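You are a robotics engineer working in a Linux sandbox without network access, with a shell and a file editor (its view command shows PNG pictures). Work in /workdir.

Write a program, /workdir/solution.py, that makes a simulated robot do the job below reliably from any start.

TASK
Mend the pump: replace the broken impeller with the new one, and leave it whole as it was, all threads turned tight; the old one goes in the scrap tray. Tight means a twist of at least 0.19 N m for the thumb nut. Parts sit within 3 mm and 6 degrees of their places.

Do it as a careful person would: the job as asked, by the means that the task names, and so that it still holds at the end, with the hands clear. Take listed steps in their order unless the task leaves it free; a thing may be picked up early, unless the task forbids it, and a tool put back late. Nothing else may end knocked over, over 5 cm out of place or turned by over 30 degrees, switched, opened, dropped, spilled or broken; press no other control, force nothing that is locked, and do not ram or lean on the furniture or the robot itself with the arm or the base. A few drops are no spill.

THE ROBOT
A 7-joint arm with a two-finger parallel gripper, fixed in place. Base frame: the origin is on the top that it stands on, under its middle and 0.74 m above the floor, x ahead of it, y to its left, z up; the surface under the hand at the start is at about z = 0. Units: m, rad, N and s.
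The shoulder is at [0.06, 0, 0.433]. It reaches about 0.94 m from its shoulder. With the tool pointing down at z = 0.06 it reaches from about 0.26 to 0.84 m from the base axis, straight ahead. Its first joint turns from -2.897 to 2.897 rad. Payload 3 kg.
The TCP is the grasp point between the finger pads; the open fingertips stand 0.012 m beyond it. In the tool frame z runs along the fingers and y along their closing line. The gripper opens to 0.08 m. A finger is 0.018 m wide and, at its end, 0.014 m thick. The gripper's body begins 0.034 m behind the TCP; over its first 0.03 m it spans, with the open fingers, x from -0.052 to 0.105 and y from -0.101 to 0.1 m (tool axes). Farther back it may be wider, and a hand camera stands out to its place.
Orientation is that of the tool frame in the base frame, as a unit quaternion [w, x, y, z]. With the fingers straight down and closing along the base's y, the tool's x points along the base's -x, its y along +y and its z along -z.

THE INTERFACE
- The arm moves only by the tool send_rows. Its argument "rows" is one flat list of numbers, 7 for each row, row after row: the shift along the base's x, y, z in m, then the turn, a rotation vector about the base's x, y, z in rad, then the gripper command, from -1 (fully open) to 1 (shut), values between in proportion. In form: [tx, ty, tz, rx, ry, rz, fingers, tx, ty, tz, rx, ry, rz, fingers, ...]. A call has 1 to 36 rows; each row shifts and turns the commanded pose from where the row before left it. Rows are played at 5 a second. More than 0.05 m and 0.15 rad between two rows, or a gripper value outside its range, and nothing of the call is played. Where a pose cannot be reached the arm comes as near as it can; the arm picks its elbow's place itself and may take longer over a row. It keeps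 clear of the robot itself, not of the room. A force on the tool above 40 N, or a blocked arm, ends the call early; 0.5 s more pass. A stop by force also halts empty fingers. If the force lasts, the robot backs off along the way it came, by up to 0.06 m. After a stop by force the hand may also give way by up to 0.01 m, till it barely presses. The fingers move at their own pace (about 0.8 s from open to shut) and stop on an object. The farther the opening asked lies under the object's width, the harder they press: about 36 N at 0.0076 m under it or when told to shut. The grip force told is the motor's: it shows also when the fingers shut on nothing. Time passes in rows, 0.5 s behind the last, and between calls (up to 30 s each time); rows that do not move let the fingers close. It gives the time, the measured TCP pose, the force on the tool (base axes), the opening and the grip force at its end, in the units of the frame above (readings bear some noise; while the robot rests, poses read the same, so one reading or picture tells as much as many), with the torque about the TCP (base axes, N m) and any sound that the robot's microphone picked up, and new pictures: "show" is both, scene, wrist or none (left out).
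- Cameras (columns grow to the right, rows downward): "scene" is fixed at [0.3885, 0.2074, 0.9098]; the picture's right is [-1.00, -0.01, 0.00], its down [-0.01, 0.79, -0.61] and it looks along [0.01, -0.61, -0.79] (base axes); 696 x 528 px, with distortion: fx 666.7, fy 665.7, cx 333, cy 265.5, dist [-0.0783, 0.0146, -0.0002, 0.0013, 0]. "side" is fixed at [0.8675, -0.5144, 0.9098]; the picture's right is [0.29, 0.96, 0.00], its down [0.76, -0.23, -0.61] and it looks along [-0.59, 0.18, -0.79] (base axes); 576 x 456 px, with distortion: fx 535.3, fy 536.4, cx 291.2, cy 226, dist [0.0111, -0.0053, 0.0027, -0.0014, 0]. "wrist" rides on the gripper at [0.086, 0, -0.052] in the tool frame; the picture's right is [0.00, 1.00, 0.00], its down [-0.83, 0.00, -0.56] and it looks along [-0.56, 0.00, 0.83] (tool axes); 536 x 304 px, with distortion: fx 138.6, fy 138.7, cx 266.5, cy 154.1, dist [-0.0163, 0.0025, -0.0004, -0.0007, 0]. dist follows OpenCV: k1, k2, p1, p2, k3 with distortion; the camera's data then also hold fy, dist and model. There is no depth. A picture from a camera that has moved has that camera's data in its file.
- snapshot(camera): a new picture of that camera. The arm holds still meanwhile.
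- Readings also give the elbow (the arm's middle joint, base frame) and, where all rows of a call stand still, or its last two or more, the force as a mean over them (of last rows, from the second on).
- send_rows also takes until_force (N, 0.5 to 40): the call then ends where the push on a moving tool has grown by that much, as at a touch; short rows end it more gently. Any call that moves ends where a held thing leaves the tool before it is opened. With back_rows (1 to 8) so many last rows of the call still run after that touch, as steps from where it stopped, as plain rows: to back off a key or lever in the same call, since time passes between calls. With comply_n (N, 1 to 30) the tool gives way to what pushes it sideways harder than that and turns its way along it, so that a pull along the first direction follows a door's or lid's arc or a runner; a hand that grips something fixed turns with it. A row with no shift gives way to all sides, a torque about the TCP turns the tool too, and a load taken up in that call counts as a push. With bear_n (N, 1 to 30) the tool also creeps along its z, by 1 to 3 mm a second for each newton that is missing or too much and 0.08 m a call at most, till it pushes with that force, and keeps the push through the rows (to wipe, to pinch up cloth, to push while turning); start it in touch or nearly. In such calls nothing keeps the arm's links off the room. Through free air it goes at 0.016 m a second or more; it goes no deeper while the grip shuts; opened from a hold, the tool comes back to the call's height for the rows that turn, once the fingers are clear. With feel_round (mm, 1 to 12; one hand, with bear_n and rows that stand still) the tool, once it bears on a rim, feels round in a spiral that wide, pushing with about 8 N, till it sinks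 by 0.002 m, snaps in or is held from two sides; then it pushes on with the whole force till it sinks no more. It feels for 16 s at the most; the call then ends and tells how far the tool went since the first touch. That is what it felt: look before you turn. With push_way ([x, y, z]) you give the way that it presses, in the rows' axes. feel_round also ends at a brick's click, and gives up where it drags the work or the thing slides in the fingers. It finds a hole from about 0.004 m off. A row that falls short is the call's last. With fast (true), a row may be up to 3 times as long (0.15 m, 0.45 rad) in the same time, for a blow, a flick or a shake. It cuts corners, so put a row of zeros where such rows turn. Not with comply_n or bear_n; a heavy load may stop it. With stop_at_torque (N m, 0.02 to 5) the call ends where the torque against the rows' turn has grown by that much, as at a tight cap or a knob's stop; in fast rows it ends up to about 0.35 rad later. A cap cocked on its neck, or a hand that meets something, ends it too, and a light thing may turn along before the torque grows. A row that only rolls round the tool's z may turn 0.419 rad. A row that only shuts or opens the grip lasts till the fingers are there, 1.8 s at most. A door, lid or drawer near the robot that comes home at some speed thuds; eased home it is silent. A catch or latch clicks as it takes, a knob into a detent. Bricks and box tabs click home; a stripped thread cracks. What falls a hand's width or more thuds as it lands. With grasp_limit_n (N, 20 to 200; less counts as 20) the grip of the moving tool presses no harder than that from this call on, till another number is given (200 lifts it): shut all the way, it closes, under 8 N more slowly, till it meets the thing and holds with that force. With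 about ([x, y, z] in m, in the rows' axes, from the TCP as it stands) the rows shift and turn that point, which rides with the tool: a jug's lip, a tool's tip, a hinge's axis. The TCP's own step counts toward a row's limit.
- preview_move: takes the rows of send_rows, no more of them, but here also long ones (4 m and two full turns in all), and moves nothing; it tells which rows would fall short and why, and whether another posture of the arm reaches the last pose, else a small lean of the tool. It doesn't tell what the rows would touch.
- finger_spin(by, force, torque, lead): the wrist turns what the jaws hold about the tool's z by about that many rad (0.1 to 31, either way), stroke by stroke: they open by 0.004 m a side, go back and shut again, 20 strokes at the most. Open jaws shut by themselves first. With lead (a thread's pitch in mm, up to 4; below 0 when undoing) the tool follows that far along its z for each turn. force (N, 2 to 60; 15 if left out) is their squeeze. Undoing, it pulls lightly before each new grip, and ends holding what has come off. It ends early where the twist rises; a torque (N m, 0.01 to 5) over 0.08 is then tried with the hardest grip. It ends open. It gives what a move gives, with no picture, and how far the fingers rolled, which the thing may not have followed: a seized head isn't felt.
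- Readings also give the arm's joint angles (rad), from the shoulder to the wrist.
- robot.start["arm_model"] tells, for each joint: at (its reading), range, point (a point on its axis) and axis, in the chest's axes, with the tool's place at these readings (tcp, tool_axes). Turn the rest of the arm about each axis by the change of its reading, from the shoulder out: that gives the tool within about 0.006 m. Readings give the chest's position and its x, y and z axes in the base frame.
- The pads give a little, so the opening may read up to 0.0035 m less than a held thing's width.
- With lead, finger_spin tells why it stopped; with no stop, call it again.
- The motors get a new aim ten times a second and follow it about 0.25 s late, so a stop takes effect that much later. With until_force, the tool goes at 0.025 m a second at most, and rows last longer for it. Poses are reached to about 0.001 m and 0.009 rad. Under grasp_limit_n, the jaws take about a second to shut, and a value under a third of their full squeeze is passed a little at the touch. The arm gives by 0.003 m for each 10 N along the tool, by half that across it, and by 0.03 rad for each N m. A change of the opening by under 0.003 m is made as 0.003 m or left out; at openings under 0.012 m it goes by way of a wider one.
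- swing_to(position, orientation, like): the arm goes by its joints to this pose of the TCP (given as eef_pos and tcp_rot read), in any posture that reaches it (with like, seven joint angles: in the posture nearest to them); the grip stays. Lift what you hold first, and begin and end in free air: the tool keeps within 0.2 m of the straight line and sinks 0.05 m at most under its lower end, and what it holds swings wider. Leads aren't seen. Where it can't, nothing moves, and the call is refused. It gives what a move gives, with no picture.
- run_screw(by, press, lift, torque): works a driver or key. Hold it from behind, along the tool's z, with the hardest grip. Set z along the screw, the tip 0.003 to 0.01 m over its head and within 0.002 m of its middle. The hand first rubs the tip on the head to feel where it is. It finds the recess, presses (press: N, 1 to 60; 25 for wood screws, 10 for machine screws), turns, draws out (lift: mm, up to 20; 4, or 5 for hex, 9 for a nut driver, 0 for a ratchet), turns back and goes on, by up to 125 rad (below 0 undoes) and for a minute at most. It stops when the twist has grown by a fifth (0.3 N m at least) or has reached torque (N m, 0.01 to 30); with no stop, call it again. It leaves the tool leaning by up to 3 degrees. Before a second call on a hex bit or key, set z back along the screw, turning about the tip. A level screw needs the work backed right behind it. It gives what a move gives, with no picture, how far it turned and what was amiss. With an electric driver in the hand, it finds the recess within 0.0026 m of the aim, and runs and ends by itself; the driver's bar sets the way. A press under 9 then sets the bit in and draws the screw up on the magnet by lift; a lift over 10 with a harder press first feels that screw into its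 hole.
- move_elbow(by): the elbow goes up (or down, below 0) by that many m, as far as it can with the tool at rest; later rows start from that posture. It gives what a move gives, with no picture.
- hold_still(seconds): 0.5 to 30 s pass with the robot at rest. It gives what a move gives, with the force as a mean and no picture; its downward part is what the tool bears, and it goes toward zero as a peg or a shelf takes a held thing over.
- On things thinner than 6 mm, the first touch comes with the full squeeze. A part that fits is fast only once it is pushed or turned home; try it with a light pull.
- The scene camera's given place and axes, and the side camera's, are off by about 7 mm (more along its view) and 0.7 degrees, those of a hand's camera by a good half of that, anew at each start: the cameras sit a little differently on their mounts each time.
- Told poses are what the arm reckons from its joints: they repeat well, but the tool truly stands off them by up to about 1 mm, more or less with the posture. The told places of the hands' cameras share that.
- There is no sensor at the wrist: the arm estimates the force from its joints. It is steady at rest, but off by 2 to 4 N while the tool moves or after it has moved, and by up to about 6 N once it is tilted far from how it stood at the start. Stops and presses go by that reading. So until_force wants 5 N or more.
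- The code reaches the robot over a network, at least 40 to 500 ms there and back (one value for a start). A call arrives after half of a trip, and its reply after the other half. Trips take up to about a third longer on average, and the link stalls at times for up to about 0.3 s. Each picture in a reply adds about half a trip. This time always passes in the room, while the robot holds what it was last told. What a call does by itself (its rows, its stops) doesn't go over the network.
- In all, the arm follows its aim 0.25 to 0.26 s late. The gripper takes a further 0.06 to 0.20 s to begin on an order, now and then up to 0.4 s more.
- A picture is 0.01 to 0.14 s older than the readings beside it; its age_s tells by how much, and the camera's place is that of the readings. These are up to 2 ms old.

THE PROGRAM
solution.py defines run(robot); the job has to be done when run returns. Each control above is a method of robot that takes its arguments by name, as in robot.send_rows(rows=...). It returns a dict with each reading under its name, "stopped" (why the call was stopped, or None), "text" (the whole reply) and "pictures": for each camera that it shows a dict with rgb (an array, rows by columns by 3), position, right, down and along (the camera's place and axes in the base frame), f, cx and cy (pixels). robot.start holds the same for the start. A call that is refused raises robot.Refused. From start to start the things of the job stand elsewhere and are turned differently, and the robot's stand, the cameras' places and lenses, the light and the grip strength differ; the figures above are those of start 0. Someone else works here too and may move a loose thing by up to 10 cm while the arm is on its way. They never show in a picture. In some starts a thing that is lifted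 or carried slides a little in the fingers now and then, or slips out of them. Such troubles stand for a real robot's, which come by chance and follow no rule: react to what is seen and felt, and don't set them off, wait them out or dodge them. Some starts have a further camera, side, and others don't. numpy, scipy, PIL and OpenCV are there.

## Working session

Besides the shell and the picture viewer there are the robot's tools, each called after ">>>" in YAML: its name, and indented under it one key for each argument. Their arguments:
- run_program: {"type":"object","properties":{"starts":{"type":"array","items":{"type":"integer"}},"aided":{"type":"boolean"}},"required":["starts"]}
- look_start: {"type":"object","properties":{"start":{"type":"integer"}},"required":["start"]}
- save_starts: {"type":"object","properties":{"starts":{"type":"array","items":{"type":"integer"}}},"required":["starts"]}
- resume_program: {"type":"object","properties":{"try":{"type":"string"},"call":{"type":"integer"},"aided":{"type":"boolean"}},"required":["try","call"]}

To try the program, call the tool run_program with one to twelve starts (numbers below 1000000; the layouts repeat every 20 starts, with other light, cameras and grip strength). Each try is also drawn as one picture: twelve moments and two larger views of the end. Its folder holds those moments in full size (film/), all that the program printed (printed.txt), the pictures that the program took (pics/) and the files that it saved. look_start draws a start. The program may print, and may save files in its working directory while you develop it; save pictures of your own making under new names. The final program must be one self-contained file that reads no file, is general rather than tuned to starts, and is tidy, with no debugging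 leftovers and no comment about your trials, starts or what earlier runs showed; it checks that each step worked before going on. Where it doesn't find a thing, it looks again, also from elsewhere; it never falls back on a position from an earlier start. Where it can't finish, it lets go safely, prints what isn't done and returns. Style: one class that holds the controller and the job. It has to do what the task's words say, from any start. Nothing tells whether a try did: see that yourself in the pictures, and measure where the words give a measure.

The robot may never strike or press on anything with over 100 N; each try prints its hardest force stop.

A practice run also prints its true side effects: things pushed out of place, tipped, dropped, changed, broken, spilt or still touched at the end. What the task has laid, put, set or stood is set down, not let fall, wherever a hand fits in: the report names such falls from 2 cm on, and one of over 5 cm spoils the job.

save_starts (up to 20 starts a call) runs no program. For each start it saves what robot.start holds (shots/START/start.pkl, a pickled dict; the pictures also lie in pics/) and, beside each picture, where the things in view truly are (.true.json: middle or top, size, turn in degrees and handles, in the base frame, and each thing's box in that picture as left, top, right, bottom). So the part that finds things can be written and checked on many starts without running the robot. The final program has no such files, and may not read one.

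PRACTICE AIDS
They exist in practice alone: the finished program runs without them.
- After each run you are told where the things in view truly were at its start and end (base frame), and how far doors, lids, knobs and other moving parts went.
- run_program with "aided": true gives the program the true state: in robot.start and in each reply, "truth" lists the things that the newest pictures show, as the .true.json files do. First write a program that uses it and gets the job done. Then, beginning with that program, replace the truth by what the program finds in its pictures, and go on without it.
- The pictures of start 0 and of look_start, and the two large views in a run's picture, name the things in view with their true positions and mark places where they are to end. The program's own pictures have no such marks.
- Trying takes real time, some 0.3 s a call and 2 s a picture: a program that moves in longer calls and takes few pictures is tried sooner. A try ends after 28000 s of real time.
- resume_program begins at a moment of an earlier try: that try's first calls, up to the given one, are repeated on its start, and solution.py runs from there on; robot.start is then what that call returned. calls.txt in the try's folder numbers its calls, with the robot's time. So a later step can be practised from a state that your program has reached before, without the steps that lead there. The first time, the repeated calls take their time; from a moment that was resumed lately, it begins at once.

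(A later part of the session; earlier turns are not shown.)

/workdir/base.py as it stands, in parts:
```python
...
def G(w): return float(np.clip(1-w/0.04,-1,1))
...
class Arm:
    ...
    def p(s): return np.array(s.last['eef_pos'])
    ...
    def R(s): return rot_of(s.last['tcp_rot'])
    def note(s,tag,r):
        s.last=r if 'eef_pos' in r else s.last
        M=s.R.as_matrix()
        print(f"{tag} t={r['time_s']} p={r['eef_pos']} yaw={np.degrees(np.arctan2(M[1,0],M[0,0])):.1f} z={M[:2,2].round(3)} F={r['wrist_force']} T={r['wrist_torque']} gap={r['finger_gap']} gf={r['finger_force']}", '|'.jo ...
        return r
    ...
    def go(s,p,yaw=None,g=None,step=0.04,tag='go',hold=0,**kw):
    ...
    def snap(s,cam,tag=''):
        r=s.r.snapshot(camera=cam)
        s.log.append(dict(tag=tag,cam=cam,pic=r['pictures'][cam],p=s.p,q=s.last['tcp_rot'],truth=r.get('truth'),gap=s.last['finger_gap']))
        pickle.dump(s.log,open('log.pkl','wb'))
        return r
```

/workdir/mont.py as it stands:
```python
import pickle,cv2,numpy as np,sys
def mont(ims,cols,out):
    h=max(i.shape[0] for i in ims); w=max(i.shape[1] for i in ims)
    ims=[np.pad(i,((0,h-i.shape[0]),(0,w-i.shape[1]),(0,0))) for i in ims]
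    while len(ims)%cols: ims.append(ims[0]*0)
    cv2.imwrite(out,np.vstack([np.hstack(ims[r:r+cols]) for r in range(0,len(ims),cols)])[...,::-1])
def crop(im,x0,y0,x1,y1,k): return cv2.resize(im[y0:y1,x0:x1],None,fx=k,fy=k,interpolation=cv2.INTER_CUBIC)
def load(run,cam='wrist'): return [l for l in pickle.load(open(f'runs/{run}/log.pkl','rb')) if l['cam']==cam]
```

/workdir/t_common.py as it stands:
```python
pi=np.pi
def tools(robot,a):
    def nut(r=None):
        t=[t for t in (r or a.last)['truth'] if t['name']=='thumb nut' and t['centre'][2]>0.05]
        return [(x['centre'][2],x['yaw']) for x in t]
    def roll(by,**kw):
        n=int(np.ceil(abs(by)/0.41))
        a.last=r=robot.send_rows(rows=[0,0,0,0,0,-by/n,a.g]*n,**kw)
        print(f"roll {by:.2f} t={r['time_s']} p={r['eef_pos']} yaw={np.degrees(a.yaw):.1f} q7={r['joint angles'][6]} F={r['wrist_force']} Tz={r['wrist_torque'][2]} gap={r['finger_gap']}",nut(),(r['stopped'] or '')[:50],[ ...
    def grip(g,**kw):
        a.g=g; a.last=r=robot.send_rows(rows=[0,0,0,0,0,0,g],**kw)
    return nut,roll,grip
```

```bash
cd /workdir; cat runs/012_start14/printed.txt | cut -c1-200 | head -14; tail -18 runs/012_start14/calls.txt | head -6
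```

```text
roll -3.38 t=638.3 p=[0.5033, -0.16, 0.1195] yaw=360.3 q7=-2.847 F=[-0.4, -1.2, 0.8] Tz=-0.04 gap=0.0345 [(0.096, 126.0)]  []
go t=639.2 p=[0.5038, -0.1598, 0.1199] yaw=-0.0 z=[0.004 0.004] F=[-0.2, -1.4, 1.2] T=[0.26, 0.02, -0.1] gap=0.0345 gf=0.1 
roll 4.80 t=644.1 p=[0.5035, -0.1601, 0.119] yaw=84.9 q7=0.991 F=[0.3, -0.3, 1.4] Tz=0.03 gap=0.0246 [(0.095, -149.0)]  []
roll -4.80 t=649.0 p=[0.5037, -0.1596, 0.1195] yaw=360.7 q7=-2.861 F=[1.1, -1.5, 0.7] Tz=0.0 gap=0.0337 [(0.095, -149.0)]  []
go t=650.0 p=[0.504, -0.1599, 0.1183] yaw=0.2 z=[ 0.002 -0.006] F=[-1.3, -0.1, -0.7] T=[-0.02, -0.22, 0.04] gap=0.0337 gf=0.0 
roll 4.80 t=654.3 p=[0.5037, -0.1601, 0.1174] yaw=84.8 q7=0.991 F=[0.8, 1.5, -1.5] Tz=0.03 gap=0.0249 [(0.095, -64.0)]  []
roll -4.80 t=659.2 p=[0.504, -0.16, 0.1187] yaw=360.3 q7=-2.859 F=[1.8, -2.2, -1.5] Tz=-0.02 gap=0.0339 [(0.095, -65.0)]  []
go t=660.1 p=[0.5037, -0.1602, 0.1171] yaw=0.2 z=[-0.004 -0.008] F=[1.0, -1.2, 0.9] T=[-0.09, 0.06, -0.1] gap=0.0339 gf=0.1 
roll 4.80 t=665.0 p=[0.5035, -0.16, 0.1162] yaw=85.1 q7=1.005 F=[0.4, -0.8, -2.8] Tz=-0.13 gap=0.0249 [(0.094, 20.0)]  []
roll -4.80 t=669.9 p=[0.5044, -0.1602, 0.1169] yaw=360.6 q7=-2.843 F=[1.3, -0.8, -0.6] Tz=-0.11 gap=0.0339 [(0.094, 20.0)]  []
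go t=670.8 p=[0.503, -0.1603, 0.1168] yaw=0.1 z=[0.002 0.002] F=[1.9, 0.3, 1.4] T=[-0.14, 0.26, 0.0] gap=0.0339 gf=0.1 
roll 4.80 t=675.7 p=[0.5036, -0.1606, 0.1162] yaw=85.1 q7=0.988 F=[1.4, -1.9, -4.9] Tz=0.06 gap=0.0244 [(0.093, 104.0)]  []
roll -4.80 t=680.6 p=[0.503, -0.1598, 0.117] yaw=360.5 q7=-2.843 F=[1.7, -2.2, -0.4] Tz=-0.13 gap=0.0343 [(0.093, 104.0)]  []
go t=681.5 p=[0.5041, -0.1599, 0.1156] yaw=-0.1 z=[ 0.002 -0.   ] F=[0.5, -0.3, -1.1] T=[-0.01, 0.13, -0.02] gap=0.0343 gf=0.0 
220 692.2 s send_rows
221 695.3 s send_rows
222 696.3 s send_rows
223 699.4 s send_rows
224 700.9 s send_rows
225 701.8 s send_rows
```

```bash
cd /workdir; cat base.py t_common.py > solution.py; cat >> solution.py <<'EOF'
def run(robot):
    a=Arm(robot,1); nut,roll,grip=tools(robot,a)
    for lim,by in ((20,0.1),(20,0.3),(20,0.8),(30,0.3),(30,0.8),(200,0.15),(200,0.3),(200,0.8),(200,1.6)):
        grip(G(0.034))
        roll(a.yaw-np.radians(300))
        a.go([0.5038,-0.16,0.1135])
        grip(1,grasp_limit_n=lim)
        t0=a.last['wrist_torque'][2]
        r=roll(by)
        t1=[r['wrist_torque'][2]]+[robot.hold_still(seconds=0.5)['wrist_torque'][2] for k in range(2)]
        grip(G(0.034))
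        t2=[a.last['wrist_torque'][2]]+[robot.hold_still(seconds=0.5)['wrist_torque'][2] for k in range(2)]
        print('>>>',lim,by,'gf',r['finger_force'],t0,t1,t2,'diff',round(np.mean(t1)-np.mean(t2),3),nut(),'yaw',np.degrees(a.yaw).round(1))
    for tq in (0.3,1.0):
        a.note('spin',robot.finger_spin(by=3,force=20,torque=tq,lead=1.0)); print('>>>',nut())
EOF
```

```text
(no output)
```

>>> resume_program:
  try: "runs/012_start14"
  call: 237
  aided: true

```text
start 14: the program ran to its end; ended at 854 s after 92 calls; force stops 0; side effects: none; picture: runs/013_start14/film.png
truly, at the start (base frame, m): new impeller middle [0.296, -0.018, 0.013], turned 46.0 degrees; pump housing middle [0.45, -0.146, 0.09], turned 180.0 degrees; thumb nut middle [0.504, -0.16, 0.091], turned 180.0 degrees; thumb nut middle [0.396, -0.16, 0.091], turned 180.0 degrees; scrap top [0.255, -0.196, 0.004], turned 134.0 degrees; leaflet middle [0.394, -0.487, 0.133], turned 163.0 degrees; scrap tray middle [0.255, -0.196, 0.013], turned 134.0 degrees
truly, at the end (base frame, m): pump housing middle [0.451, -0.146, 0.09], turned 180.0 degrees; thumb nut middle [0.504, -0.16, 0.091], turned 52.0 degrees; thumb nut middle [0.521, 0.019, 0.025], turned -2.0 degrees; broken impeller middle [0.266, -0.201, 0.017], turned 140.0 degrees; scrap top [0.255, -0.196, 0.004], turned 134.0 degrees; scrap tray middle [0.255, -0.196, 0.013], turned 134.0 degrees; leaflet middle [0.394, -0.487, 0.133], turned 163.0 degrees
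7 -0.14 [0.17, 0.23, 0.24] [0.08, 0.11, 0.08] diff 0.123 [(0.091, 63.0)] yaw 254.3
roll -0.80 t=778.3 p=[0.5035, -0.1601, 0.1139] yaw=299.9 q7=-1.915 F=[-1.2, -0.8, 0.8] Tz=-0.29 gap=0.0348 [(0.091, 63.0)]  []
go t=779.2 p=[0.5037, -0.16, 0.1139] yaw=-60.3 z=[-0.001 -0.002] F=[-1.6, -1.7, -0.2] T=[0.04, -0.33, -0.19] gap=0.0348 gf=0.1 
roll 0.15 t=781.2 p=[0.5036, -0.1596, 0.1138] yaw=291.3 q7=-1.803 F=[-0.8, 0.4, -1.0] Tz=0.22 gap=0.0244 [(0.091, 63.0)]  []
>>> 200 0.15 gf 42.7 -0.11 [0.22, -0.07, -0.11] [0.08, 0.08, 0.08] diff -0.067 [(0.091, 63.0)] yaw 291.5
roll -0.15 t=788.7 p=[0.5038, -0.1606, 0.1138] yaw=299.7 q7=-1.925 F=[1.5, -1.8, -0.7] Tz=-0.16 gap=0.0343 [(0.091, 63.0)]  []
go t=789.5 p=[0.5037, -0.1595, 0.1137] yaw=-60.4 z=[-0.004  0.005] F=[2.5, -2.1, -1.9] T=[0.28, 0.24, -0.16] gap=0.0343 gf=0.1 
roll 0.30 t=791.7 p=[0.5037, -0.1597, 0.1136] yaw=283.3 q7=-1.67 F=[-0.5, -1.8, -0.5] Tz=0.33 gap=0.0244 [(0.091, 61.0)]  []
>>> 200 0.3 gf 42.6 0.03 [0.33, 0.14, 0.15] [-0.08, -0.1, -0.09] diff 0.297 [(0.091, 61.0)] yaw 282.3
roll -0.31 t=799.3 p=[0.5041, -0.1591, 0.1136] yaw=300.5 q7=-1.918 F=[0.5, -2.7, -0.1] Tz=-0.05 gap=0.0343 [(0.091, 61.0)]  []
go t=800.1 p=[0.5042, -0.1605, 0.1134] yaw=-59.7 z=[0.    0.004] F=[1.3, -1.8, -0.6] T=[0.11, -0.01, -0.03] gap=0.0343 gf=0.0 
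roll 0.80 t=802.5 p=[0.504, -0.1597, 0.1133] yaw=254.5 q7=-1.283 F=[-2.2, 1.6, 0.3] Tz=0.02 gap=0.0244 [(0.091, 53.0)]  []
>>> 200 0.8 gf 43.1 0.07 [0.02, -0.19, -0.21] [-0.12, -0.11, -0.11] diff -0.013 [(0.091, 53.0)] yaw 254.5
roll -0.79 t=810.3 p=[0.504, -0.1606, 0.1133] yaw=300.3 q7=-1.93 F=[-1.0, -0.7, -1.2] Tz=0.0 gap=0.0345 [(0.091, 53.0)]  []
go t=811.2 p=[0.5039, -0.1601, 0.1132] yaw=-60.2 z=[0.005 0.004] F=[-1.0, -1.8, -1.0] T=[0.15, -0.15, -0.03] gap=0.0345 gf=0.0 
roll 1.60 t=813.8 p=[0.504, -0.16, 0.113] yaw=208.6 q7=-0.649 F=[3.2, -0.1, -1.0] Tz=0.29 gap=0.0246 [(0.091, 52.0)]  []
>>> 200 1.6 gf 42.9 0.11 [0.29, 0.06, 0.09] [-0.12, -0.1, -0.11] diff 0.257 [(0.091, 52.0)] yaw 208.2
spin t=836.2 p=[0.5039, -0.1601, 0.1124] yaw=153.8 z=[ 0.007 -0.006] F=[-0.4, 0.5, 0.1] T=[-0.26, 0.01, 0.02] gap=0.0398 gf=0.0 mean force: [-0.41, 0.49, 0.11]|fingers rolled: 0.873|strokes: 2|stopped: the twist at the wrist rose to the torque asked for
>>> [(0.091, 52.0)]
spin t=854.1 p=[0.504, -0.1608, 0.1127] yaw=101.3 z=[ 0.009 -0.002] F=[-0.2, -1.4, -0.1] T=[-0.03, -0.25, -0.05] gap=0.0389 gf=0.1 mean force: [-0.16, -1.17, -0.08]|fingers rolled: 3.002|strokes: 3
>>> [(0.091, 52.0)]
```

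```bash
cd /workdir; grep -E '>>>|spin' runs/013_start14/printed.txt | cut -c1-400
```

```text
>>> 20 0.1 gf 19.8 0.07 [0.21, 0.1, 0.13] [0.12, 0.13, 0.14] diff 0.017 [(0.091, 67.0)] yaw 294.1
>>> 20 0.3 gf 17.6 0.02 [0.14, -0.03, -0.07] [-0.08, -0.09, -0.09] diff 0.1 [(0.091, 67.0)] yaw 283.2
>>> 20 0.8 gf 18.4 0.01 [0.24, 0.22, 0.2] [0.18, 0.16, 0.16] diff 0.053 [(0.091, 67.0)] yaw 254.2
>>> 30 0.3 gf 25.3 -0.14 [0.6, 0.49, 0.4] [0.14, 0.15, 0.13] diff 0.357 [(0.091, 64.0)] yaw 282.7
>>> 30 0.8 gf 23.7 -0.14 [0.17, 0.23, 0.24] [0.08, 0.11, 0.08] diff 0.123 [(0.091, 63.0)] yaw 254.3
>>> 200 0.15 gf 42.7 -0.11 [0.22, -0.07, -0.11] [0.08, 0.08, 0.08] diff -0.067 [(0.091, 63.0)] yaw 291.5
>>> 200 0.3 gf 42.6 0.03 [0.33, 0.14, 0.15] [-0.08, -0.1, -0.09] diff 0.297 [(0.091, 61.0)] yaw 282.3
>>> 200 0.8 gf 43.1 0.07 [0.02, -0.19, -0.21] [-0.12, -0.11, -0.11] diff -0.013 [(0.091, 53.0)] yaw 254.5
>>> 200 1.6 gf 42.9 0.11 [0.29, 0.06, 0.09] [-0.12, -0.1, -0.11] diff 0.257 [(0.091, 52.0)] yaw 208.2
spin t=836.2 p=[0.5039, -0.1601, 0.1124] yaw=153.8 z=[ 0.007 -0.006] F=[-0.4, 0.5, 0.1] T=[-0.26, 0.01, 0.02] gap=0.0398 gf=0.0 mean force: [-0.41, 0.49, 0.11]|fingers rolled: 0.873|strokes: 2|stopped: the twist at the wrist rose to the torque asked for
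>>> [(0.091, 52.0)]
spin t=854.1 p=[0.504, -0.1608, 0.1127] yaw=101.3 z=[ 0.009 -0.002] F=[-0.2, -1.4, -0.1] T=[-0.03, -0.25, -0.05] gap=0.0389 gf=0.1 mean force: [-0.16, -1.17, -0.08]|fingers rolled: 3.002|strokes: 3
>>> [(0.091, 52.0)]
```

```bash
cd /workdir
python3 -c "
from mont import *
import json,os
def proj(pic,P):
    d=P-pic['position']; X=np.stack([d@pic['right'],d@pic['down'],d@pic['along']],-1)
    x,y=X[...,0]/X[...,2],X[...,1]/X[...,2]; k1,k2,p1,p2,k3=pic['dist']; r=x*x+y*y; s=1+k1*r+k2*r*r
    return (pic['f']*(x*s+2*p1*x*y+p2*(r+2*x*x))+pic['cx']).astype('f'),(pic['fy']*(y*s+p1*(r+2*y*y)+2*p2*x*y)+pic['cy']).astype('f')
ids=sorted(int(x) for x in os.listdir('shots')); ims=[];ims2=[]
for i in ids:
    s=pickle.load(open(f'shots/{i}/start.pkl','rb')); T=json.load(open(f'shots/{i}/pics/000_scene.true.json'))['things']
    h=[t for t in T if t['name']=='pump housing'][0]; a=np.radians(h['yaw']); R=np.array([[np.cos(a),-np.sin(a)],[np.sin(a),np.cos(a)]])
    c=np.array(h['centre'][:2])+R@[0,0.014]
    u,v=np.meshgrid(np.arange(-.4,.6,.003),np.arange(.5,-.45,-.003)); P=np.dstack([np.dstack([u,v])@R.T+c,0*u])
    pic=s['pictures']['scene']; im=cv2.remap(pic['rgb'],*proj(pic,P),1)
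    px=lambda q:(int((q[0]+.4)/.003),int((.5-q[1])/.003))
    cv2.circle(im,px(R.T@(np.array([.06,0])-c)),100,(255,255,0),1);cv2.circle(im,px(R.T@(np.array([.06,0])-c)),250,(255,255,0),1); cv2.circle(im,px([0,0]),67,(0,255,255),1)
    cv2.putText(im,str(i),(5,25),0,0.9,(255,255,0),2); ims.append(im)
    if i in(1,2,3,5,9,14,15,18):
        u,v=np.meshgrid(np.arange(-.3,.3,.002),np.arange(.3,-.3,-.002)); im=cv2.remap(pic['rgb'],*proj(pic,np.dstack([u,v,0*u+.1])),1)
        for g in range(0,300,50): im[g]=255;im[:,g]=255
        ims2.append(im)
mont(ims,5,'v/a.png');mont(ims2,4,'v/b.png')
"
```

```text
(no output)
```

View /workdir/v/a.png

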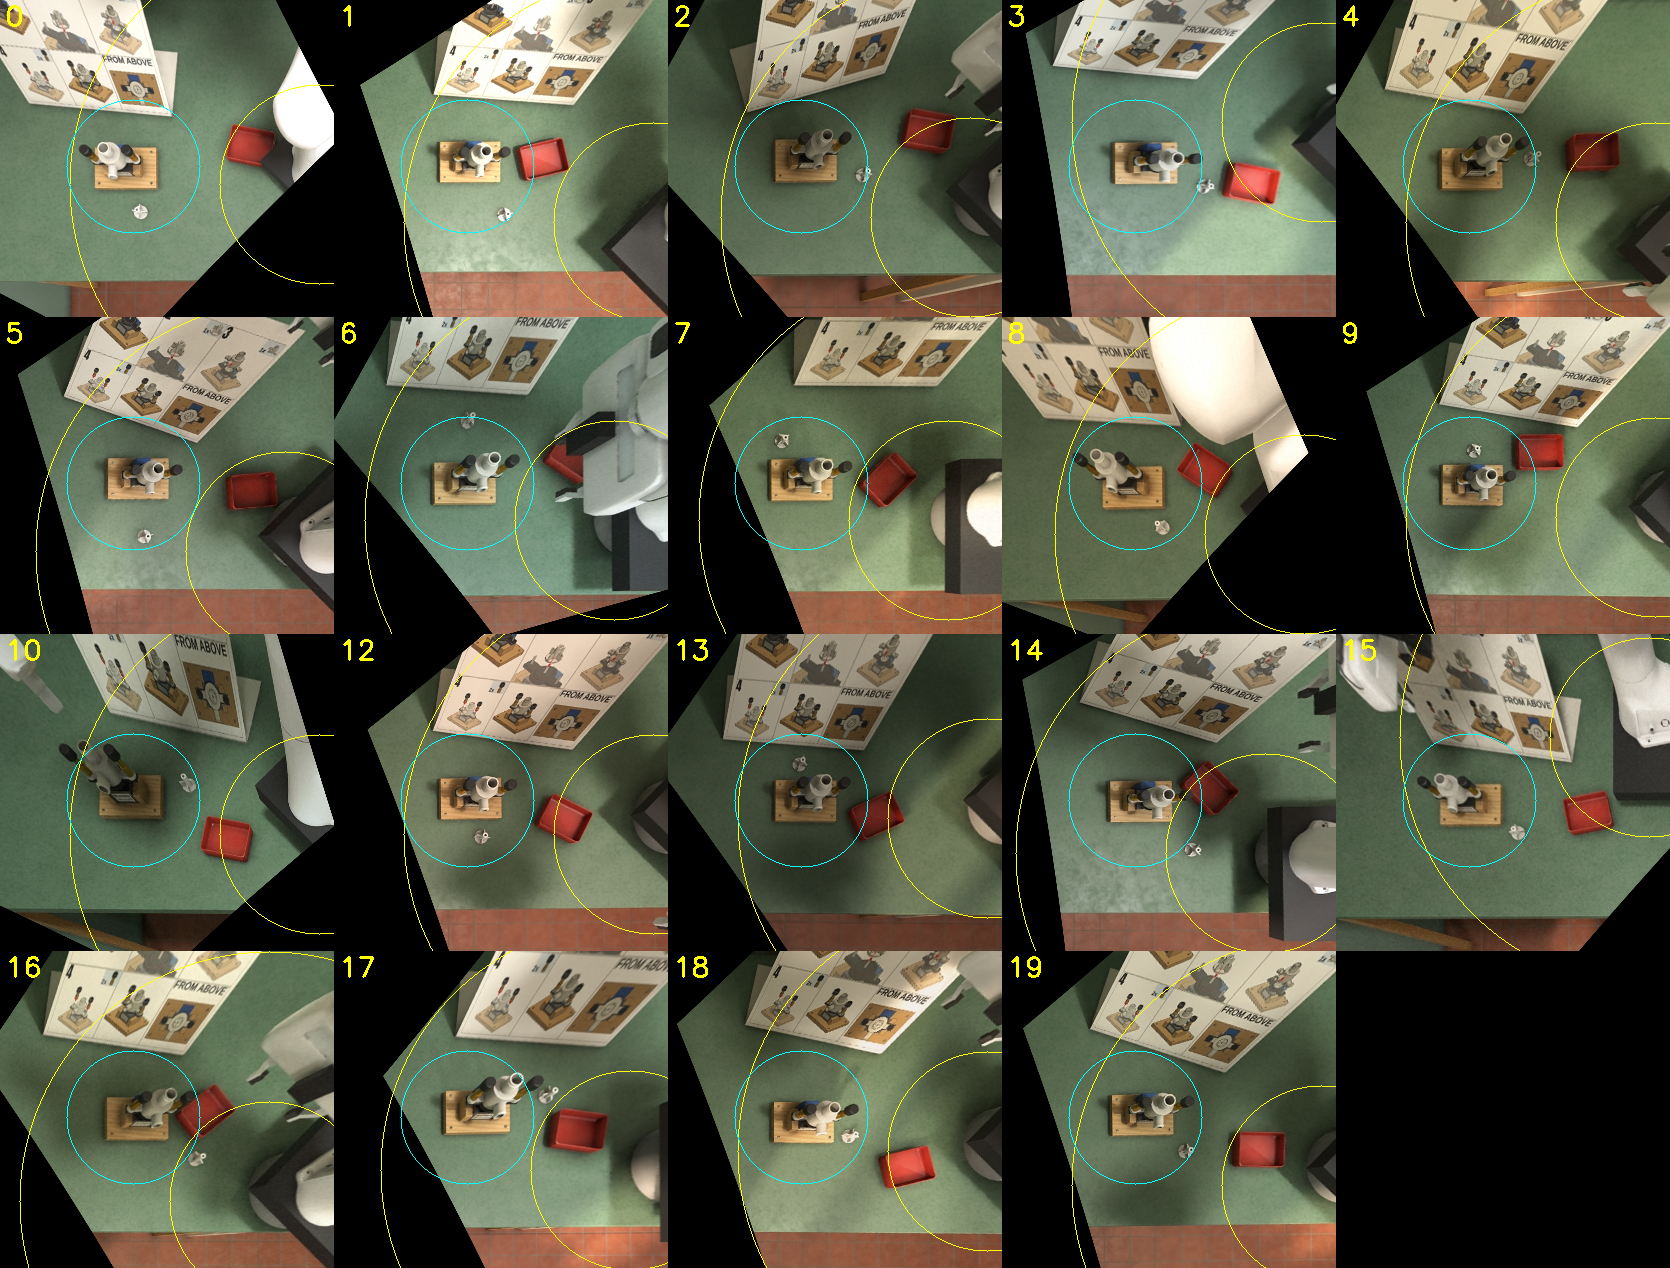

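View /workdir/v/b.png

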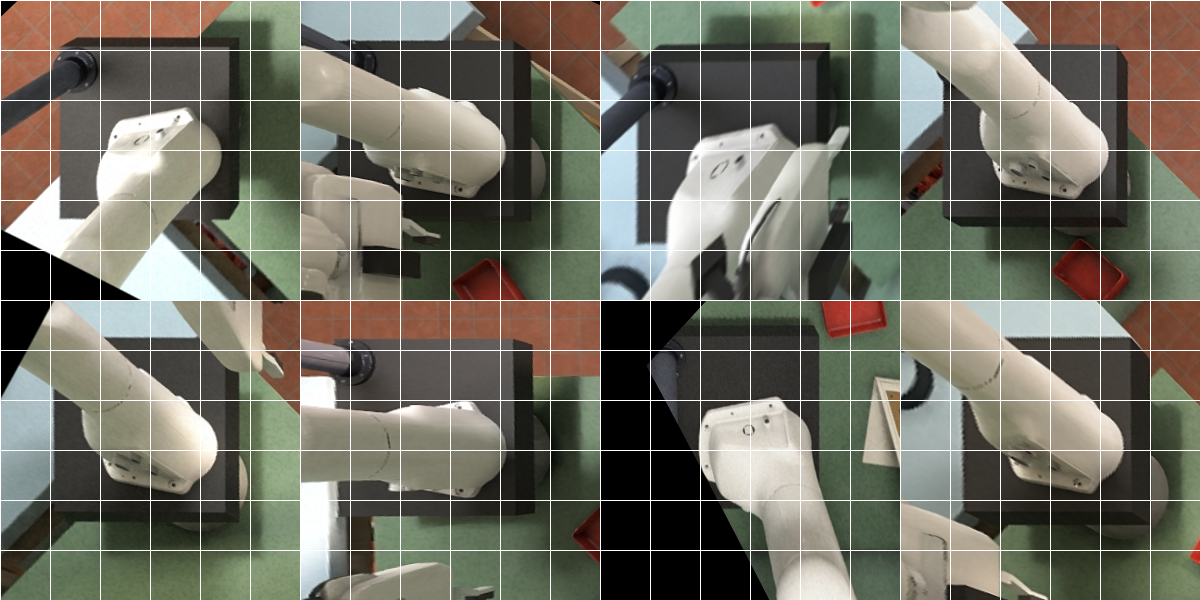

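```bash
cd /workdir
cat base.py > solution.py; cat >> solution.py <<'EOF'
pi=np.pi
def run(robot):
    a=Arm(robot)
    def get(name,r=None):
        t=[t for t in (r or a.last)['truth'] if t['name']==name]
        return t[0] if t else None
    h=get('pump housing'); Y=np.radians(h['yaw']); R=np.array([[np.cos(Y),-np.sin(Y)],[np.sin(Y),np.cos(Y)]])
    c=np.mean([t['centre'][:2] for t in a.last['truth'] if t['name']=='thumb nut'],0)
    az=np.arctan2(c[1],c[0]-.06); Y+=2*pi*np.round((az+pi-Y)/2/pi)
    P=lambda x,y,z: np.r_[c+R@[x,y],z]
    imp0=get('new impeller')['centre']
    a.go([*a.p[:2],0.34]); a.go(P(0,-.03,.34),Y); a.snap('wrist','over'); a.snap('scene','over')
    a.go(P(0,0,.25),Y); a.snap('wrist','c0')
    for k in (-1,0,1):
        a.go(P(0,0,.15),Y+k*pi/2); a.snap('wrist','cal')
    imp=np.array(get('new impeller',a.snap('scene'))['centre']); print('IMP',imp0,imp)
    q=R.T@(imp[:2]-c)
    y=Y+(np.arctan2(q[1],q[0]) if abs(q[1])>abs(q[0]) else -pi/2)
    if q[1]>0.15: y=Y
    a.go([*imp[:2],0.15],y,g=G(0.04))
    t=get('new impeller',a.snap('wrist','imp')); imp=np.array(t['centre']); print('IMP',imp)
    a.go([*imp[:2],0.07],y)
    t=get('new impeller',a.snap('wrist','imp')); imp=np.array(t['centre']); print('IMP',imp)
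    a.go([*imp[:2],0.05],y)
    a.go([*imp[:2],0.0285],y,until_force=8,step=0.005)
    a.grip(1)
    def rep():
        t=get('new impeller',a.snap('wrist','held')) or get('new impeller',a.snap('scene'))
        print('HELD',None if t is None else ((a.R.inv().apply(np.array(t['centre'])-a.p)*1000).round(0),t['tilt'],round((t['yaw']-np.degrees(a.yaw))%90),a.last['finger_gap']))
    rep()
    a.go([*imp[:2],0.16],y); rep()
    for k in range(2):
        a.go(P(0,0,.17),Y); rep()
        a.go(P(0,-.2,.16),Y); rep()
        a.go(P(0,-.2,.05),Y); rep()
        a.go(P(0,-.2,.16),Y); rep()
    a.go(P(0,-.2,.045),Y)
    a.go(P(0,-.2,.02),Y,until_force=6,step=0.005); a.grip(G(0.04)); a.go(P(0,-.2,.16),Y); a.snap('wrist','end')
EOF
```

```text
(no output)
```

>>> run_program:
  starts: [0,1,2,3,4,5,6,7,8,9,10,13]
  aided: true

```text
start 0: the program ran to its end; ended at 61 s after 44 calls; force stops 0; side effects: none; picture: runs/014_start0/film.png
truly, at the start (base frame, m): new impeller middle [0.48, -0.314, 0.013], turned 127.0 degrees; pump housing middle [0.427, -0.421, 0.09], turned 135.0 degrees; thumb nut middle [0.455, -0.47, 0.091], turned 135.0 degrees; thumb nut middle [0.379, -0.393, 0.091], turned 135.0 degrees; scrap top [0.114, -0.214, 0.004], turned 124.0 degrees; leaflet middle [0.274, -0.672, 0.133], turned 130.0 degrees; scrap tray middle [0.114, -0.214, 0.013], turned 124.0 degrees
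truly, at the end (base frame, m): new impeller middle [0.559, -0.29, 0.013], turned -159.0 degrees; pump housing middle [0.427, -0.421, 0.09], turned 135.0 degrees; thumb nut middle [0.455, -0.47, 0.091], turned 135.0 degrees; thumb nut middle [0.379, -0.393, 0.091], turned 135.0 degrees; scrap top [0.114, -0.214, 0.004], turned 124.0 degrees
=[0.004 0.   ] F=[0.5, 0.7, 2.2] T=[-0.22, 0.17, 0.24] gap=0.04 gf=0.0 
grip t=31.3 p=[0.4799, -0.3145, 0.0283] yaw=61.6 z=[0.005 0.003] F=[0.7, 0.7, 2.3] T=[-0.21, 0.19, 0.22] gap=0.0133 gf=36.1 mean force: [0.63, 0.73, 2.26]
HELD (array([ 0., -0., 15.]), 0, 65, 0.0133)
go t=33.5 p=[0.4795, -0.3137, 0.1601] yaw=61.5 z=[ 0.005 -0.004] F=[-0.7, -0.6, 0.8] T=[0.05, -0.02, -0.04] gap=0.0133 gf=35.9 
HELD (array([-0.,  0., 16.]), 0, 66, 0.0133)
go t=37.0 p=[0.4176, -0.4311, 0.1696] yaw=135.0 z=[-0.003 -0.003] F=[0.6, 0.5, -0.4] T=[0.05, 0.17, 0.11] gap=0.0133 gf=36.2 
HELD (array([-0.,  0., 16.]), 1, 66, 0.0133)
go t=39.5 p=[0.5586, -0.2912, 0.1602] yaw=135.3 z=[-0.003 -0.003] F=[-0.8, -0.2, 0.6] T=[-0.25, -0.02, 0.06] gap=0.0133 gf=35.7 
HELD (array([ 1.,  1., 16.]), 0, 66, 0.0133)
go t=41.6 p=[0.5583, -0.2893, 0.0499] yaw=135.3 z=[ 0.006 -0.   ] F=[-1.0, -0.4, 0.9] T=[-0.02, -0.03, 0.03] gap=0.0133 gf=35.7 
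HELD (array([ 1., -0., 16.]), 1, 66, 0.0133)
go t=43.8 p=[0.5583, -0.2903, 0.1601] yaw=134.8 z=[-0.004  0.002] F=[-0.5, -0.5, -0.2] T=[0.0, -0.03, 0.15] gap=0.0133 gf=35.9 
HELD (array([-0.,  1., 16.]), 0, 66, 0.0133)
go t=46.5 p=[0.4174, -0.4312, 0.1704] yaw=134.8 z=[-0.003  0.003] F=[-0.1, 0.3, 0.4] T=[-0.07, 0.1, 0.18] gap=0.0133 gf=36.0 
HELD (array([-0.,  1., 15.]), 0, 66, 0.0133)
go t=48.9 p=[0.5589, -0.2902, 0.1597] yaw=135.1 z=[ 0.003 -0.003] F=[0.4, -1.4, 0.0] T=[-0.02, 0.11, 0.14] gap=0.0133 gf=35.5 
HELD (array([ 0.,  0., 16.]), 0, 66, 0.0133)
go t=51.0 p=[0.5583, -0.29, 0.0504] yaw=135.1 z=[ 0.006 -0.002] F=[-0.2, 0.8, 1.3] T=[-0.31, 0.04, 0.03] gap=0.0133 gf=35.6 
HELD (array([ 0., -0., 16.]), 0, 66, 0.0133)
go t=53.0 p=[0.5576, -0.2903, 0.1594] yaw=135.1 z=[-0.008  0.001] F=[-0.5, -1.0, -0.5] T=[0.11, 0.07, -0.18] gap=0.0133 gf=35.6 
HELD (array([-0.,  1., 15.]), 0, 66, 0.0133)
go t=55.2 p=[0.5588, -0.29, 0.0453] yaw=134.7 z=[0.005 0.002] F=[-0.2, -0.1, 0.6] T=[0.02, 0.05, 0.11] gap=0.0133 gf=36.3 
go t=57.3 p=[0.5585, -0.2902, 0.0281] yaw=135.0 z=[0.001 0.002] F=[0.4, -0.3, 0.7] T=[-0.01, 0.2, 0.09] gap=0.0133 gf=35.9 stopped in row 6: the force on the tool changed by as much as was asked; the commanded pose now lies on the row's line, as far along as the tool got
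grip t=58.8 p=[0.5584, -0.2903, 0.028] yaw=135.0 z=[-0.001  0.003] F=[0.5, -0.4, 0.5] T=[0.0, 0.19, 0.1] gap=0.0403 gf=0.0 mean force: [0.48, -0.46, 0.46]
go t=60.5 p=[0.558, -0.2898, 0.1609] yaw=134.9 z=[-0.001  0.003] F=[0.9, 0.4, -0.8] T=[-0.05, 0.15, -0.07] gap=0.0403 gf=0.0

start 1: the program ran to its end; ended at 45 s after 44 calls; force stops 0; side effects: none; picture: runs/014_start1/film.png
truly, at the start (base frame, m): new impeller middle [0.387, 0.311, 0.013], turned 56.0 degrees; pump housing middle [0.563, 0.286, 0.09], turned -135.0 degrees; thumb nut middle [0.611, 0.314, 0.091], turned -135.0 degrees; thumb nut middle [0.535, 0.238, 0.091], turned -135.0 degrees; scrap top [0.425, 0.121, 0.004], turned -122.0 degrees; leaflet middle [0.695, -0.002, 0.133], turned -139.0 degrees; scrap tray middle [0.425, 0.121, 0.013], turned -122.0 degrees
truly, at the end (base frame, m): new impeller middle [0.431, 0.419, 0.013], turned 112.0 degrees; pump housing middle [0.563, 0.286, 0.09], turned -135.0 degrees; thumb nut middle [0.611, 0.314, 0.091], turned -135.0 degrees; thumb nut middle [0.535, 0.238, 0.091], turned -135.0 degrees; scrap top [0.425, 0.121, 0.004], turned -122.0 degrees; scrap tray middle [0.425, 0.121, 0.013], turned -122.0 degrees
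z=[-0.006  0.003] F=[0.9, 0.6, -0.1] T=[0.07, 0.11, 0.2] gap=0.04 gf=0.1 
grip t=24.8 p=[0.387, 0.3107, 0.0286] yaw=169.4 z=[-0.006  0.003] F=[1.0, 0.6, 0.1] T=[0.08, 0.11, 0.21] gap=0.0132 gf=42.7 mean force: [0.92, 0.58, -0.05]
HELD (array([ 0.,  1., 16.]), 0, 68, 0.0132)
go t=26.2 p=[0.3866, 0.3111, 0.1602] yaw=169.3 z=[ 0.002 -0.002] F=[-0.1, 1.1, -1.0] T=[-0.05, 0.01, -0.09] gap=0.0132 gf=41.6 
HELD (array([ 1.,  1., 16.]), 0, 68, 0.0132)
go t=28.5 p=[0.5735, 0.276, 0.1702] yaw=-135.3 z=[-0.002 -0.001] F=[-0.9, -0.1, 1.3] T=[0.12, -0.14, 0.0] gap=0.0132 gf=41.5 
HELD (array([-0.,  1., 16.]), 0, 67, 0.0132)
go t=30.3 p=[0.4313, 0.4171, 0.1599] yaw=-134.6 z=[ 0.002 -0.004] F=[-1.5, -0.6, -1.1] T=[0.11, -0.26, 0.03] gap=0.0132 gf=42.4 
HELD (array([-0.,  1., 16.]), 0, 68, 0.0132)
go t=31.6 p=[0.4319, 0.4178, 0.0501] yaw=-135.1 z=[0.003 0.003] F=[-0.2, 0.0, -0.1] T=[-0.16, 0.14, 0.13] gap=0.0132 gf=42.2 
HELD (array([-0.,  1., 16.]), 1, 67, 0.0132)
go t=32.9 p=[0.431, 0.4175, 0.1595] yaw=-135.1 z=[0.001 0.003] F=[0.1, -1.4, -1.6] T=[0.2, 0.02, -0.14] gap=0.0132 gf=41.7 
HELD (array([ 0.,  1., 17.]), 1, 67, 0.0132)
go t=34.7 p=[0.5733, 0.2753, 0.1701] yaw=-135.1 z=[-0.005 -0.004] F=[-1.2, 0.8, -1.1] T=[-0.06, -0.17, -0.07] gap=0.0132 gf=42.1 
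HELD (array([-0.,  1., 16.]), 0, 67, 0.0132)
go t=36.6 p=[0.4319, 0.4183, 0.1599] yaw=-134.9 z=[0.002 0.001] F=[1.6, 0.9, -1.3] T=[0.03, 0.24, 0.03] gap=0.0132 gf=41.5 
HELD (array([ 0.,  1., 16.]), 0, 67, 0.0132)
go t=37.9 p=[0.4315, 0.4175, 0.0508] yaw=-134.8 z=[0.002 0.001] F=[-1.0, -1.1, 0.1] T=[0.0, -0.04, -0.04] gap=0.0132 gf=41.0 
HELD (array([ 0.,  1., 16.]), 0, 67, 0.0132)
go t=39.1 p=[0.4311, 0.4172, 0.1597] yaw=-135.3 z=[ 0.001 -0.002] F=[-1.3, -0.2, -2.0] T=[-0.07, -0.32, 0.07] gap=0.0132 gf=41.8 
HELD (array([-1.,  1., 16.]), 0, 67, 0.0132)
go t=40.4 p=[0.4324, 0.4176, 0.0452] yaw=-134.8 z=[0.    0.004] F=[-0.1, 1.1, 0.3] T=[-0.16, -0.01, 0.12] gap=0.0132 gf=41.5 
go t=42.2 p=[0.4321, 0.4183, 0.0283] yaw=-134.8 z=[-0.003 -0.003] F=[-0.2, 1.2, 1.7] T=[-0.2, -0.08, 0.2] gap=0.0132 gf=42.2 stopped in row 6: the force on the tool changed by as much as was asked; the commanded pose now lies on the row's line, as far along as the tool got
grip t=43.2 p=[0.4319, 0.4182, 0.0282] yaw=-134.8 z=[-0.003 -0.003] F=[0.5, 1.5, 1.4] T=[-0.23, -0.04, 0.16] gap=0.0401 gf=0.0 mean force: [0.35, 1.57, 1.31]
go t=44.5 p=[0.4311, 0.4162, 0.1605] yaw=-135.0 z=[0. 0.] F=[1.1, -1.2, -1.7] T=[0.21, 0.08, -0.17] gap=0.0401 gf=0.2

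start 2: the program ran to its end; ended at 50 s after 44 calls; force stops 0; side effects: none; picture: runs/014_start2/film.png
truly, at the start (base frame, m): new impeller middle [0.217, -0.316, 0.013], turned 126.0 degrees; pump housing middle [0.321, -0.457, 0.09], turned 135.0 degrees; thumb nut middle [0.349, -0.505, 0.091], turned 135.0 degrees; thumb nut middle [0.273, -0.429, 0.091], turned 135.0 degrees; scrap top [0.005, -0.274, 0.004], turned 124.0 degrees
truly, at the end (base frame, m): new impeller middle [0.452, -0.326, 0.013], turned -145.0 degrees; pump housing middle [0.321, -0.457, 0.09], turned 135.0 degrees; thumb nut middle [0.349, -0.505, 0.091], turned 135.0 degrees; thumb nut middle [0.273, -0.429, 0.091], turned 135.0 degrees; scrap top [0.005, -0.274, 0.004], turned 124.0 degrees
.002 0.001] F=[-0.2, 0.8, 1.7] T=[-0.02, 0.15, 0.15] gap=0.04 gf=0.1 
grip t=26.1 p=[0.2168, -0.3159, 0.029] yaw=44.7 z=[-0.007  0.001] F=[-0.2, 1.0, 1.7] T=[-0.07, 0.06, -0.19] gap=0.0137 gf=41.2 mean force: [-0.24, 1.01, 1.77]
HELD (array([ 0.,  0., 16.]), 0, 81, 0.0137)
go t=27.9 p=[0.2169, -0.3154, 0.1601] yaw=45.0 z=[ 0.003 -0.003] F=[0.1, -0.3, 1.8] T=[0.04, 0.09, 0.01] gap=0.0137 gf=40.4 
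HELD (array([-0.,  0., 17.]), 0, 81, 0.0137)
go t=31.3 p=[0.3106, -0.4672, 0.1692] yaw=134.8 z=[-0.002  0.001] F=[1.3, 1.7, 1.1] T=[-0.24, 0.1, -0.13] gap=0.0137 gf=41.1 
HELD (array([-0.,  0., 16.]), 0, 81, 0.0137)
go t=33.4 p=[0.4526, -0.3245, 0.1599] yaw=135.1 z=[-0.003 -0.001] F=[-0.3, 1.0, 0.8] T=[-0.12, 0.11, -0.03] gap=0.0137 gf=41.3 
HELD (array([-1., -0., 16.]), 0, 81, 0.0137)
go t=34.9 p=[0.4526, -0.3267, 0.0512] yaw=135.2 z=[0.005 0.002] F=[-0.2, 0.7, 1.5] T=[-0.16, 0.17, -0.17] gap=0.0137 gf=41.0 
HELD (array([ 0., -1., 16.]), 0, 81, 0.0137)
go t=36.5 p=[0.4519, -0.3245, 0.1598] yaw=135.2 z=[-0.002  0.001] F=[-0.1, 0.6, -0.3] T=[-0.06, 0.11, -0.24] gap=0.0137 gf=40.6 
HELD (array([-0., -0., 17.]), 0, 81, 0.0137)
go t=38.7 p=[0.3105, -0.4677, 0.17] yaw=134.7 z=[-0.002  0.001] F=[-0.1, -0.9, 1.3] T=[0.27, 0.13, -0.03] gap=0.0137 gf=41.3 
HELD (array([-1.,  0., 16.]), 0, 81, 0.0137)
go t=40.8 p=[0.4534, -0.3247, 0.159] yaw=135.1 z=[ 0.006 -0.002] F=[0.0, 0.2, 1.0] T=[-0.09, -0.11, -0.06] gap=0.0137 gf=41.4 
HELD (array([ 0., -1., 16.]), 0, 81, 0.0137)
go t=42.3 p=[0.4526, -0.3261, 0.0507] yaw=135.1 z=[-0.003 -0.003] F=[0.4, 0.0, 0.8] T=[-0.06, 0.13, -0.03] gap=0.0137 gf=41.1 
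HELD (array([ 0., -0., 17.]), 0, 81, 0.0137)
go t=44.1 p=[0.4518, -0.3253, 0.1601] yaw=134.6 z=[-0.     0.004] F=[0.1, 0.5, 0.7] T=[-0.24, 0.13, -0.37] gap=0.0137 gf=40.9 
HELD (array([ 0.,  0., 16.]), 0, 80, 0.0137)
go t=45.6 p=[0.4528, -0.3258, 0.0448] yaw=135.2 z=[ 0.002 -0.005] F=[0.6, 0.3, 0.8] T=[-0.15, 0.02, -0.04] gap=0.0137 gf=41.6 
go t=47.4 p=[0.4529, -0.3264, 0.0288] yaw=135.1 z=[0.002 0.004] F=[0.3, 0.1, 1.2] T=[0.03, 0.08, -0.03] gap=0.0137 gf=41.1 stopped in row 5: the force on the tool changed by as much as was asked; the commanded pose now lies on the row's line, as far along as the tool got
grip t=48.5 p=[0.4518, -0.3265, 0.0285] yaw=135.1 z=[0.002 0.004] F=[0.4, 0.2, 0.8] T=[0.13, -0.07, -0.02] gap=0.0396 gf=0.1 mean force: [0.31, 0.16, 0.9]
go t=49.9 p=[0.4527, -0.3249, 0.1605] yaw=135.1 z=[-0.004  0.002] F=[0.1, 0.0, -0.5] T=[-0.05, 0.14, -0.3] gap=0.0396 gf=0.0

start 3: the program ran to its end; ended at 47 s after 44 calls; force stops 0; side effects: none; picture: runs/014_start3/film.png
truly, at the start (base frame, m): new impeller middle [0.189, 0.413, 0.013], turned 115.0 degrees; pump housing middle [0.351, 0.498, 0.09], turned -135.0 degrees; thumb nut middle [0.399, 0.526, 0.091], turned -135.0 degrees; thumb nut middle [0.322, 0.45, 0.091], turned -135.0 degrees; scrap top [0.107, 0.321, 0.004], turned -147.0 degrees; leaflet middle [0.649, 0.264, 0.133], turned -141.0 degrees; scrap tray middle [0.107, 0.321, 0.013], turned -147.0 degrees
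truly, at the end (base frame, m): new impeller middle [0.219, 0.629, 0.013], turned -156.0 degrees; pump housing middle [0.351, 0.498, 0.09], turned -135.0 degrees; thumb nut middle [0.399, 0.526, 0.091], turned -135.0 degrees; thumb nut middle [0.322, 0.45, 0.091], turned -135.0 degrees; scrap top [0.107, 0.321, 0.004], turned -147.0 degrees; scrap tray middle [0.107, 0.321, 0.013], turned -147.0 degrees
003] F=[0.8, 2.7, 0.7] T=[-0.13, -0.15, 0.08] gap=0.0402 gf=0.1 
grip t=24.9 p=[0.1894, 0.4134, 0.0289] yaw=135.0 z=[-0.003  0.003] F=[0.8, 2.7, 0.8] T=[-0.14, -0.14, 0.11] gap=0.0133 gf=35.9 mean force: [0.8, 2.74, 0.74]
HELD (array([-1.,  0., 16.]), 0, 69, 0.0133)
go t=26.7 p=[0.1884, 0.4125, 0.1594] yaw=135.0 z=[ 0.003 -0.003] F=[0.5, 0.2, 0.0] T=[0.12, -0.18, 0.04] gap=0.0133 gf=36.1 
HELD (array([ 0.,  1., 16.]), 1, 69, 0.0133)
go t=30.0 p=[0.3602, 0.4882, 0.1701] yaw=-135.2 z=[-0.003  0.001] F=[0.8, 0.7, -1.1] T=[-0.03, -0.02, -0.08] gap=0.0133 gf=36.2 
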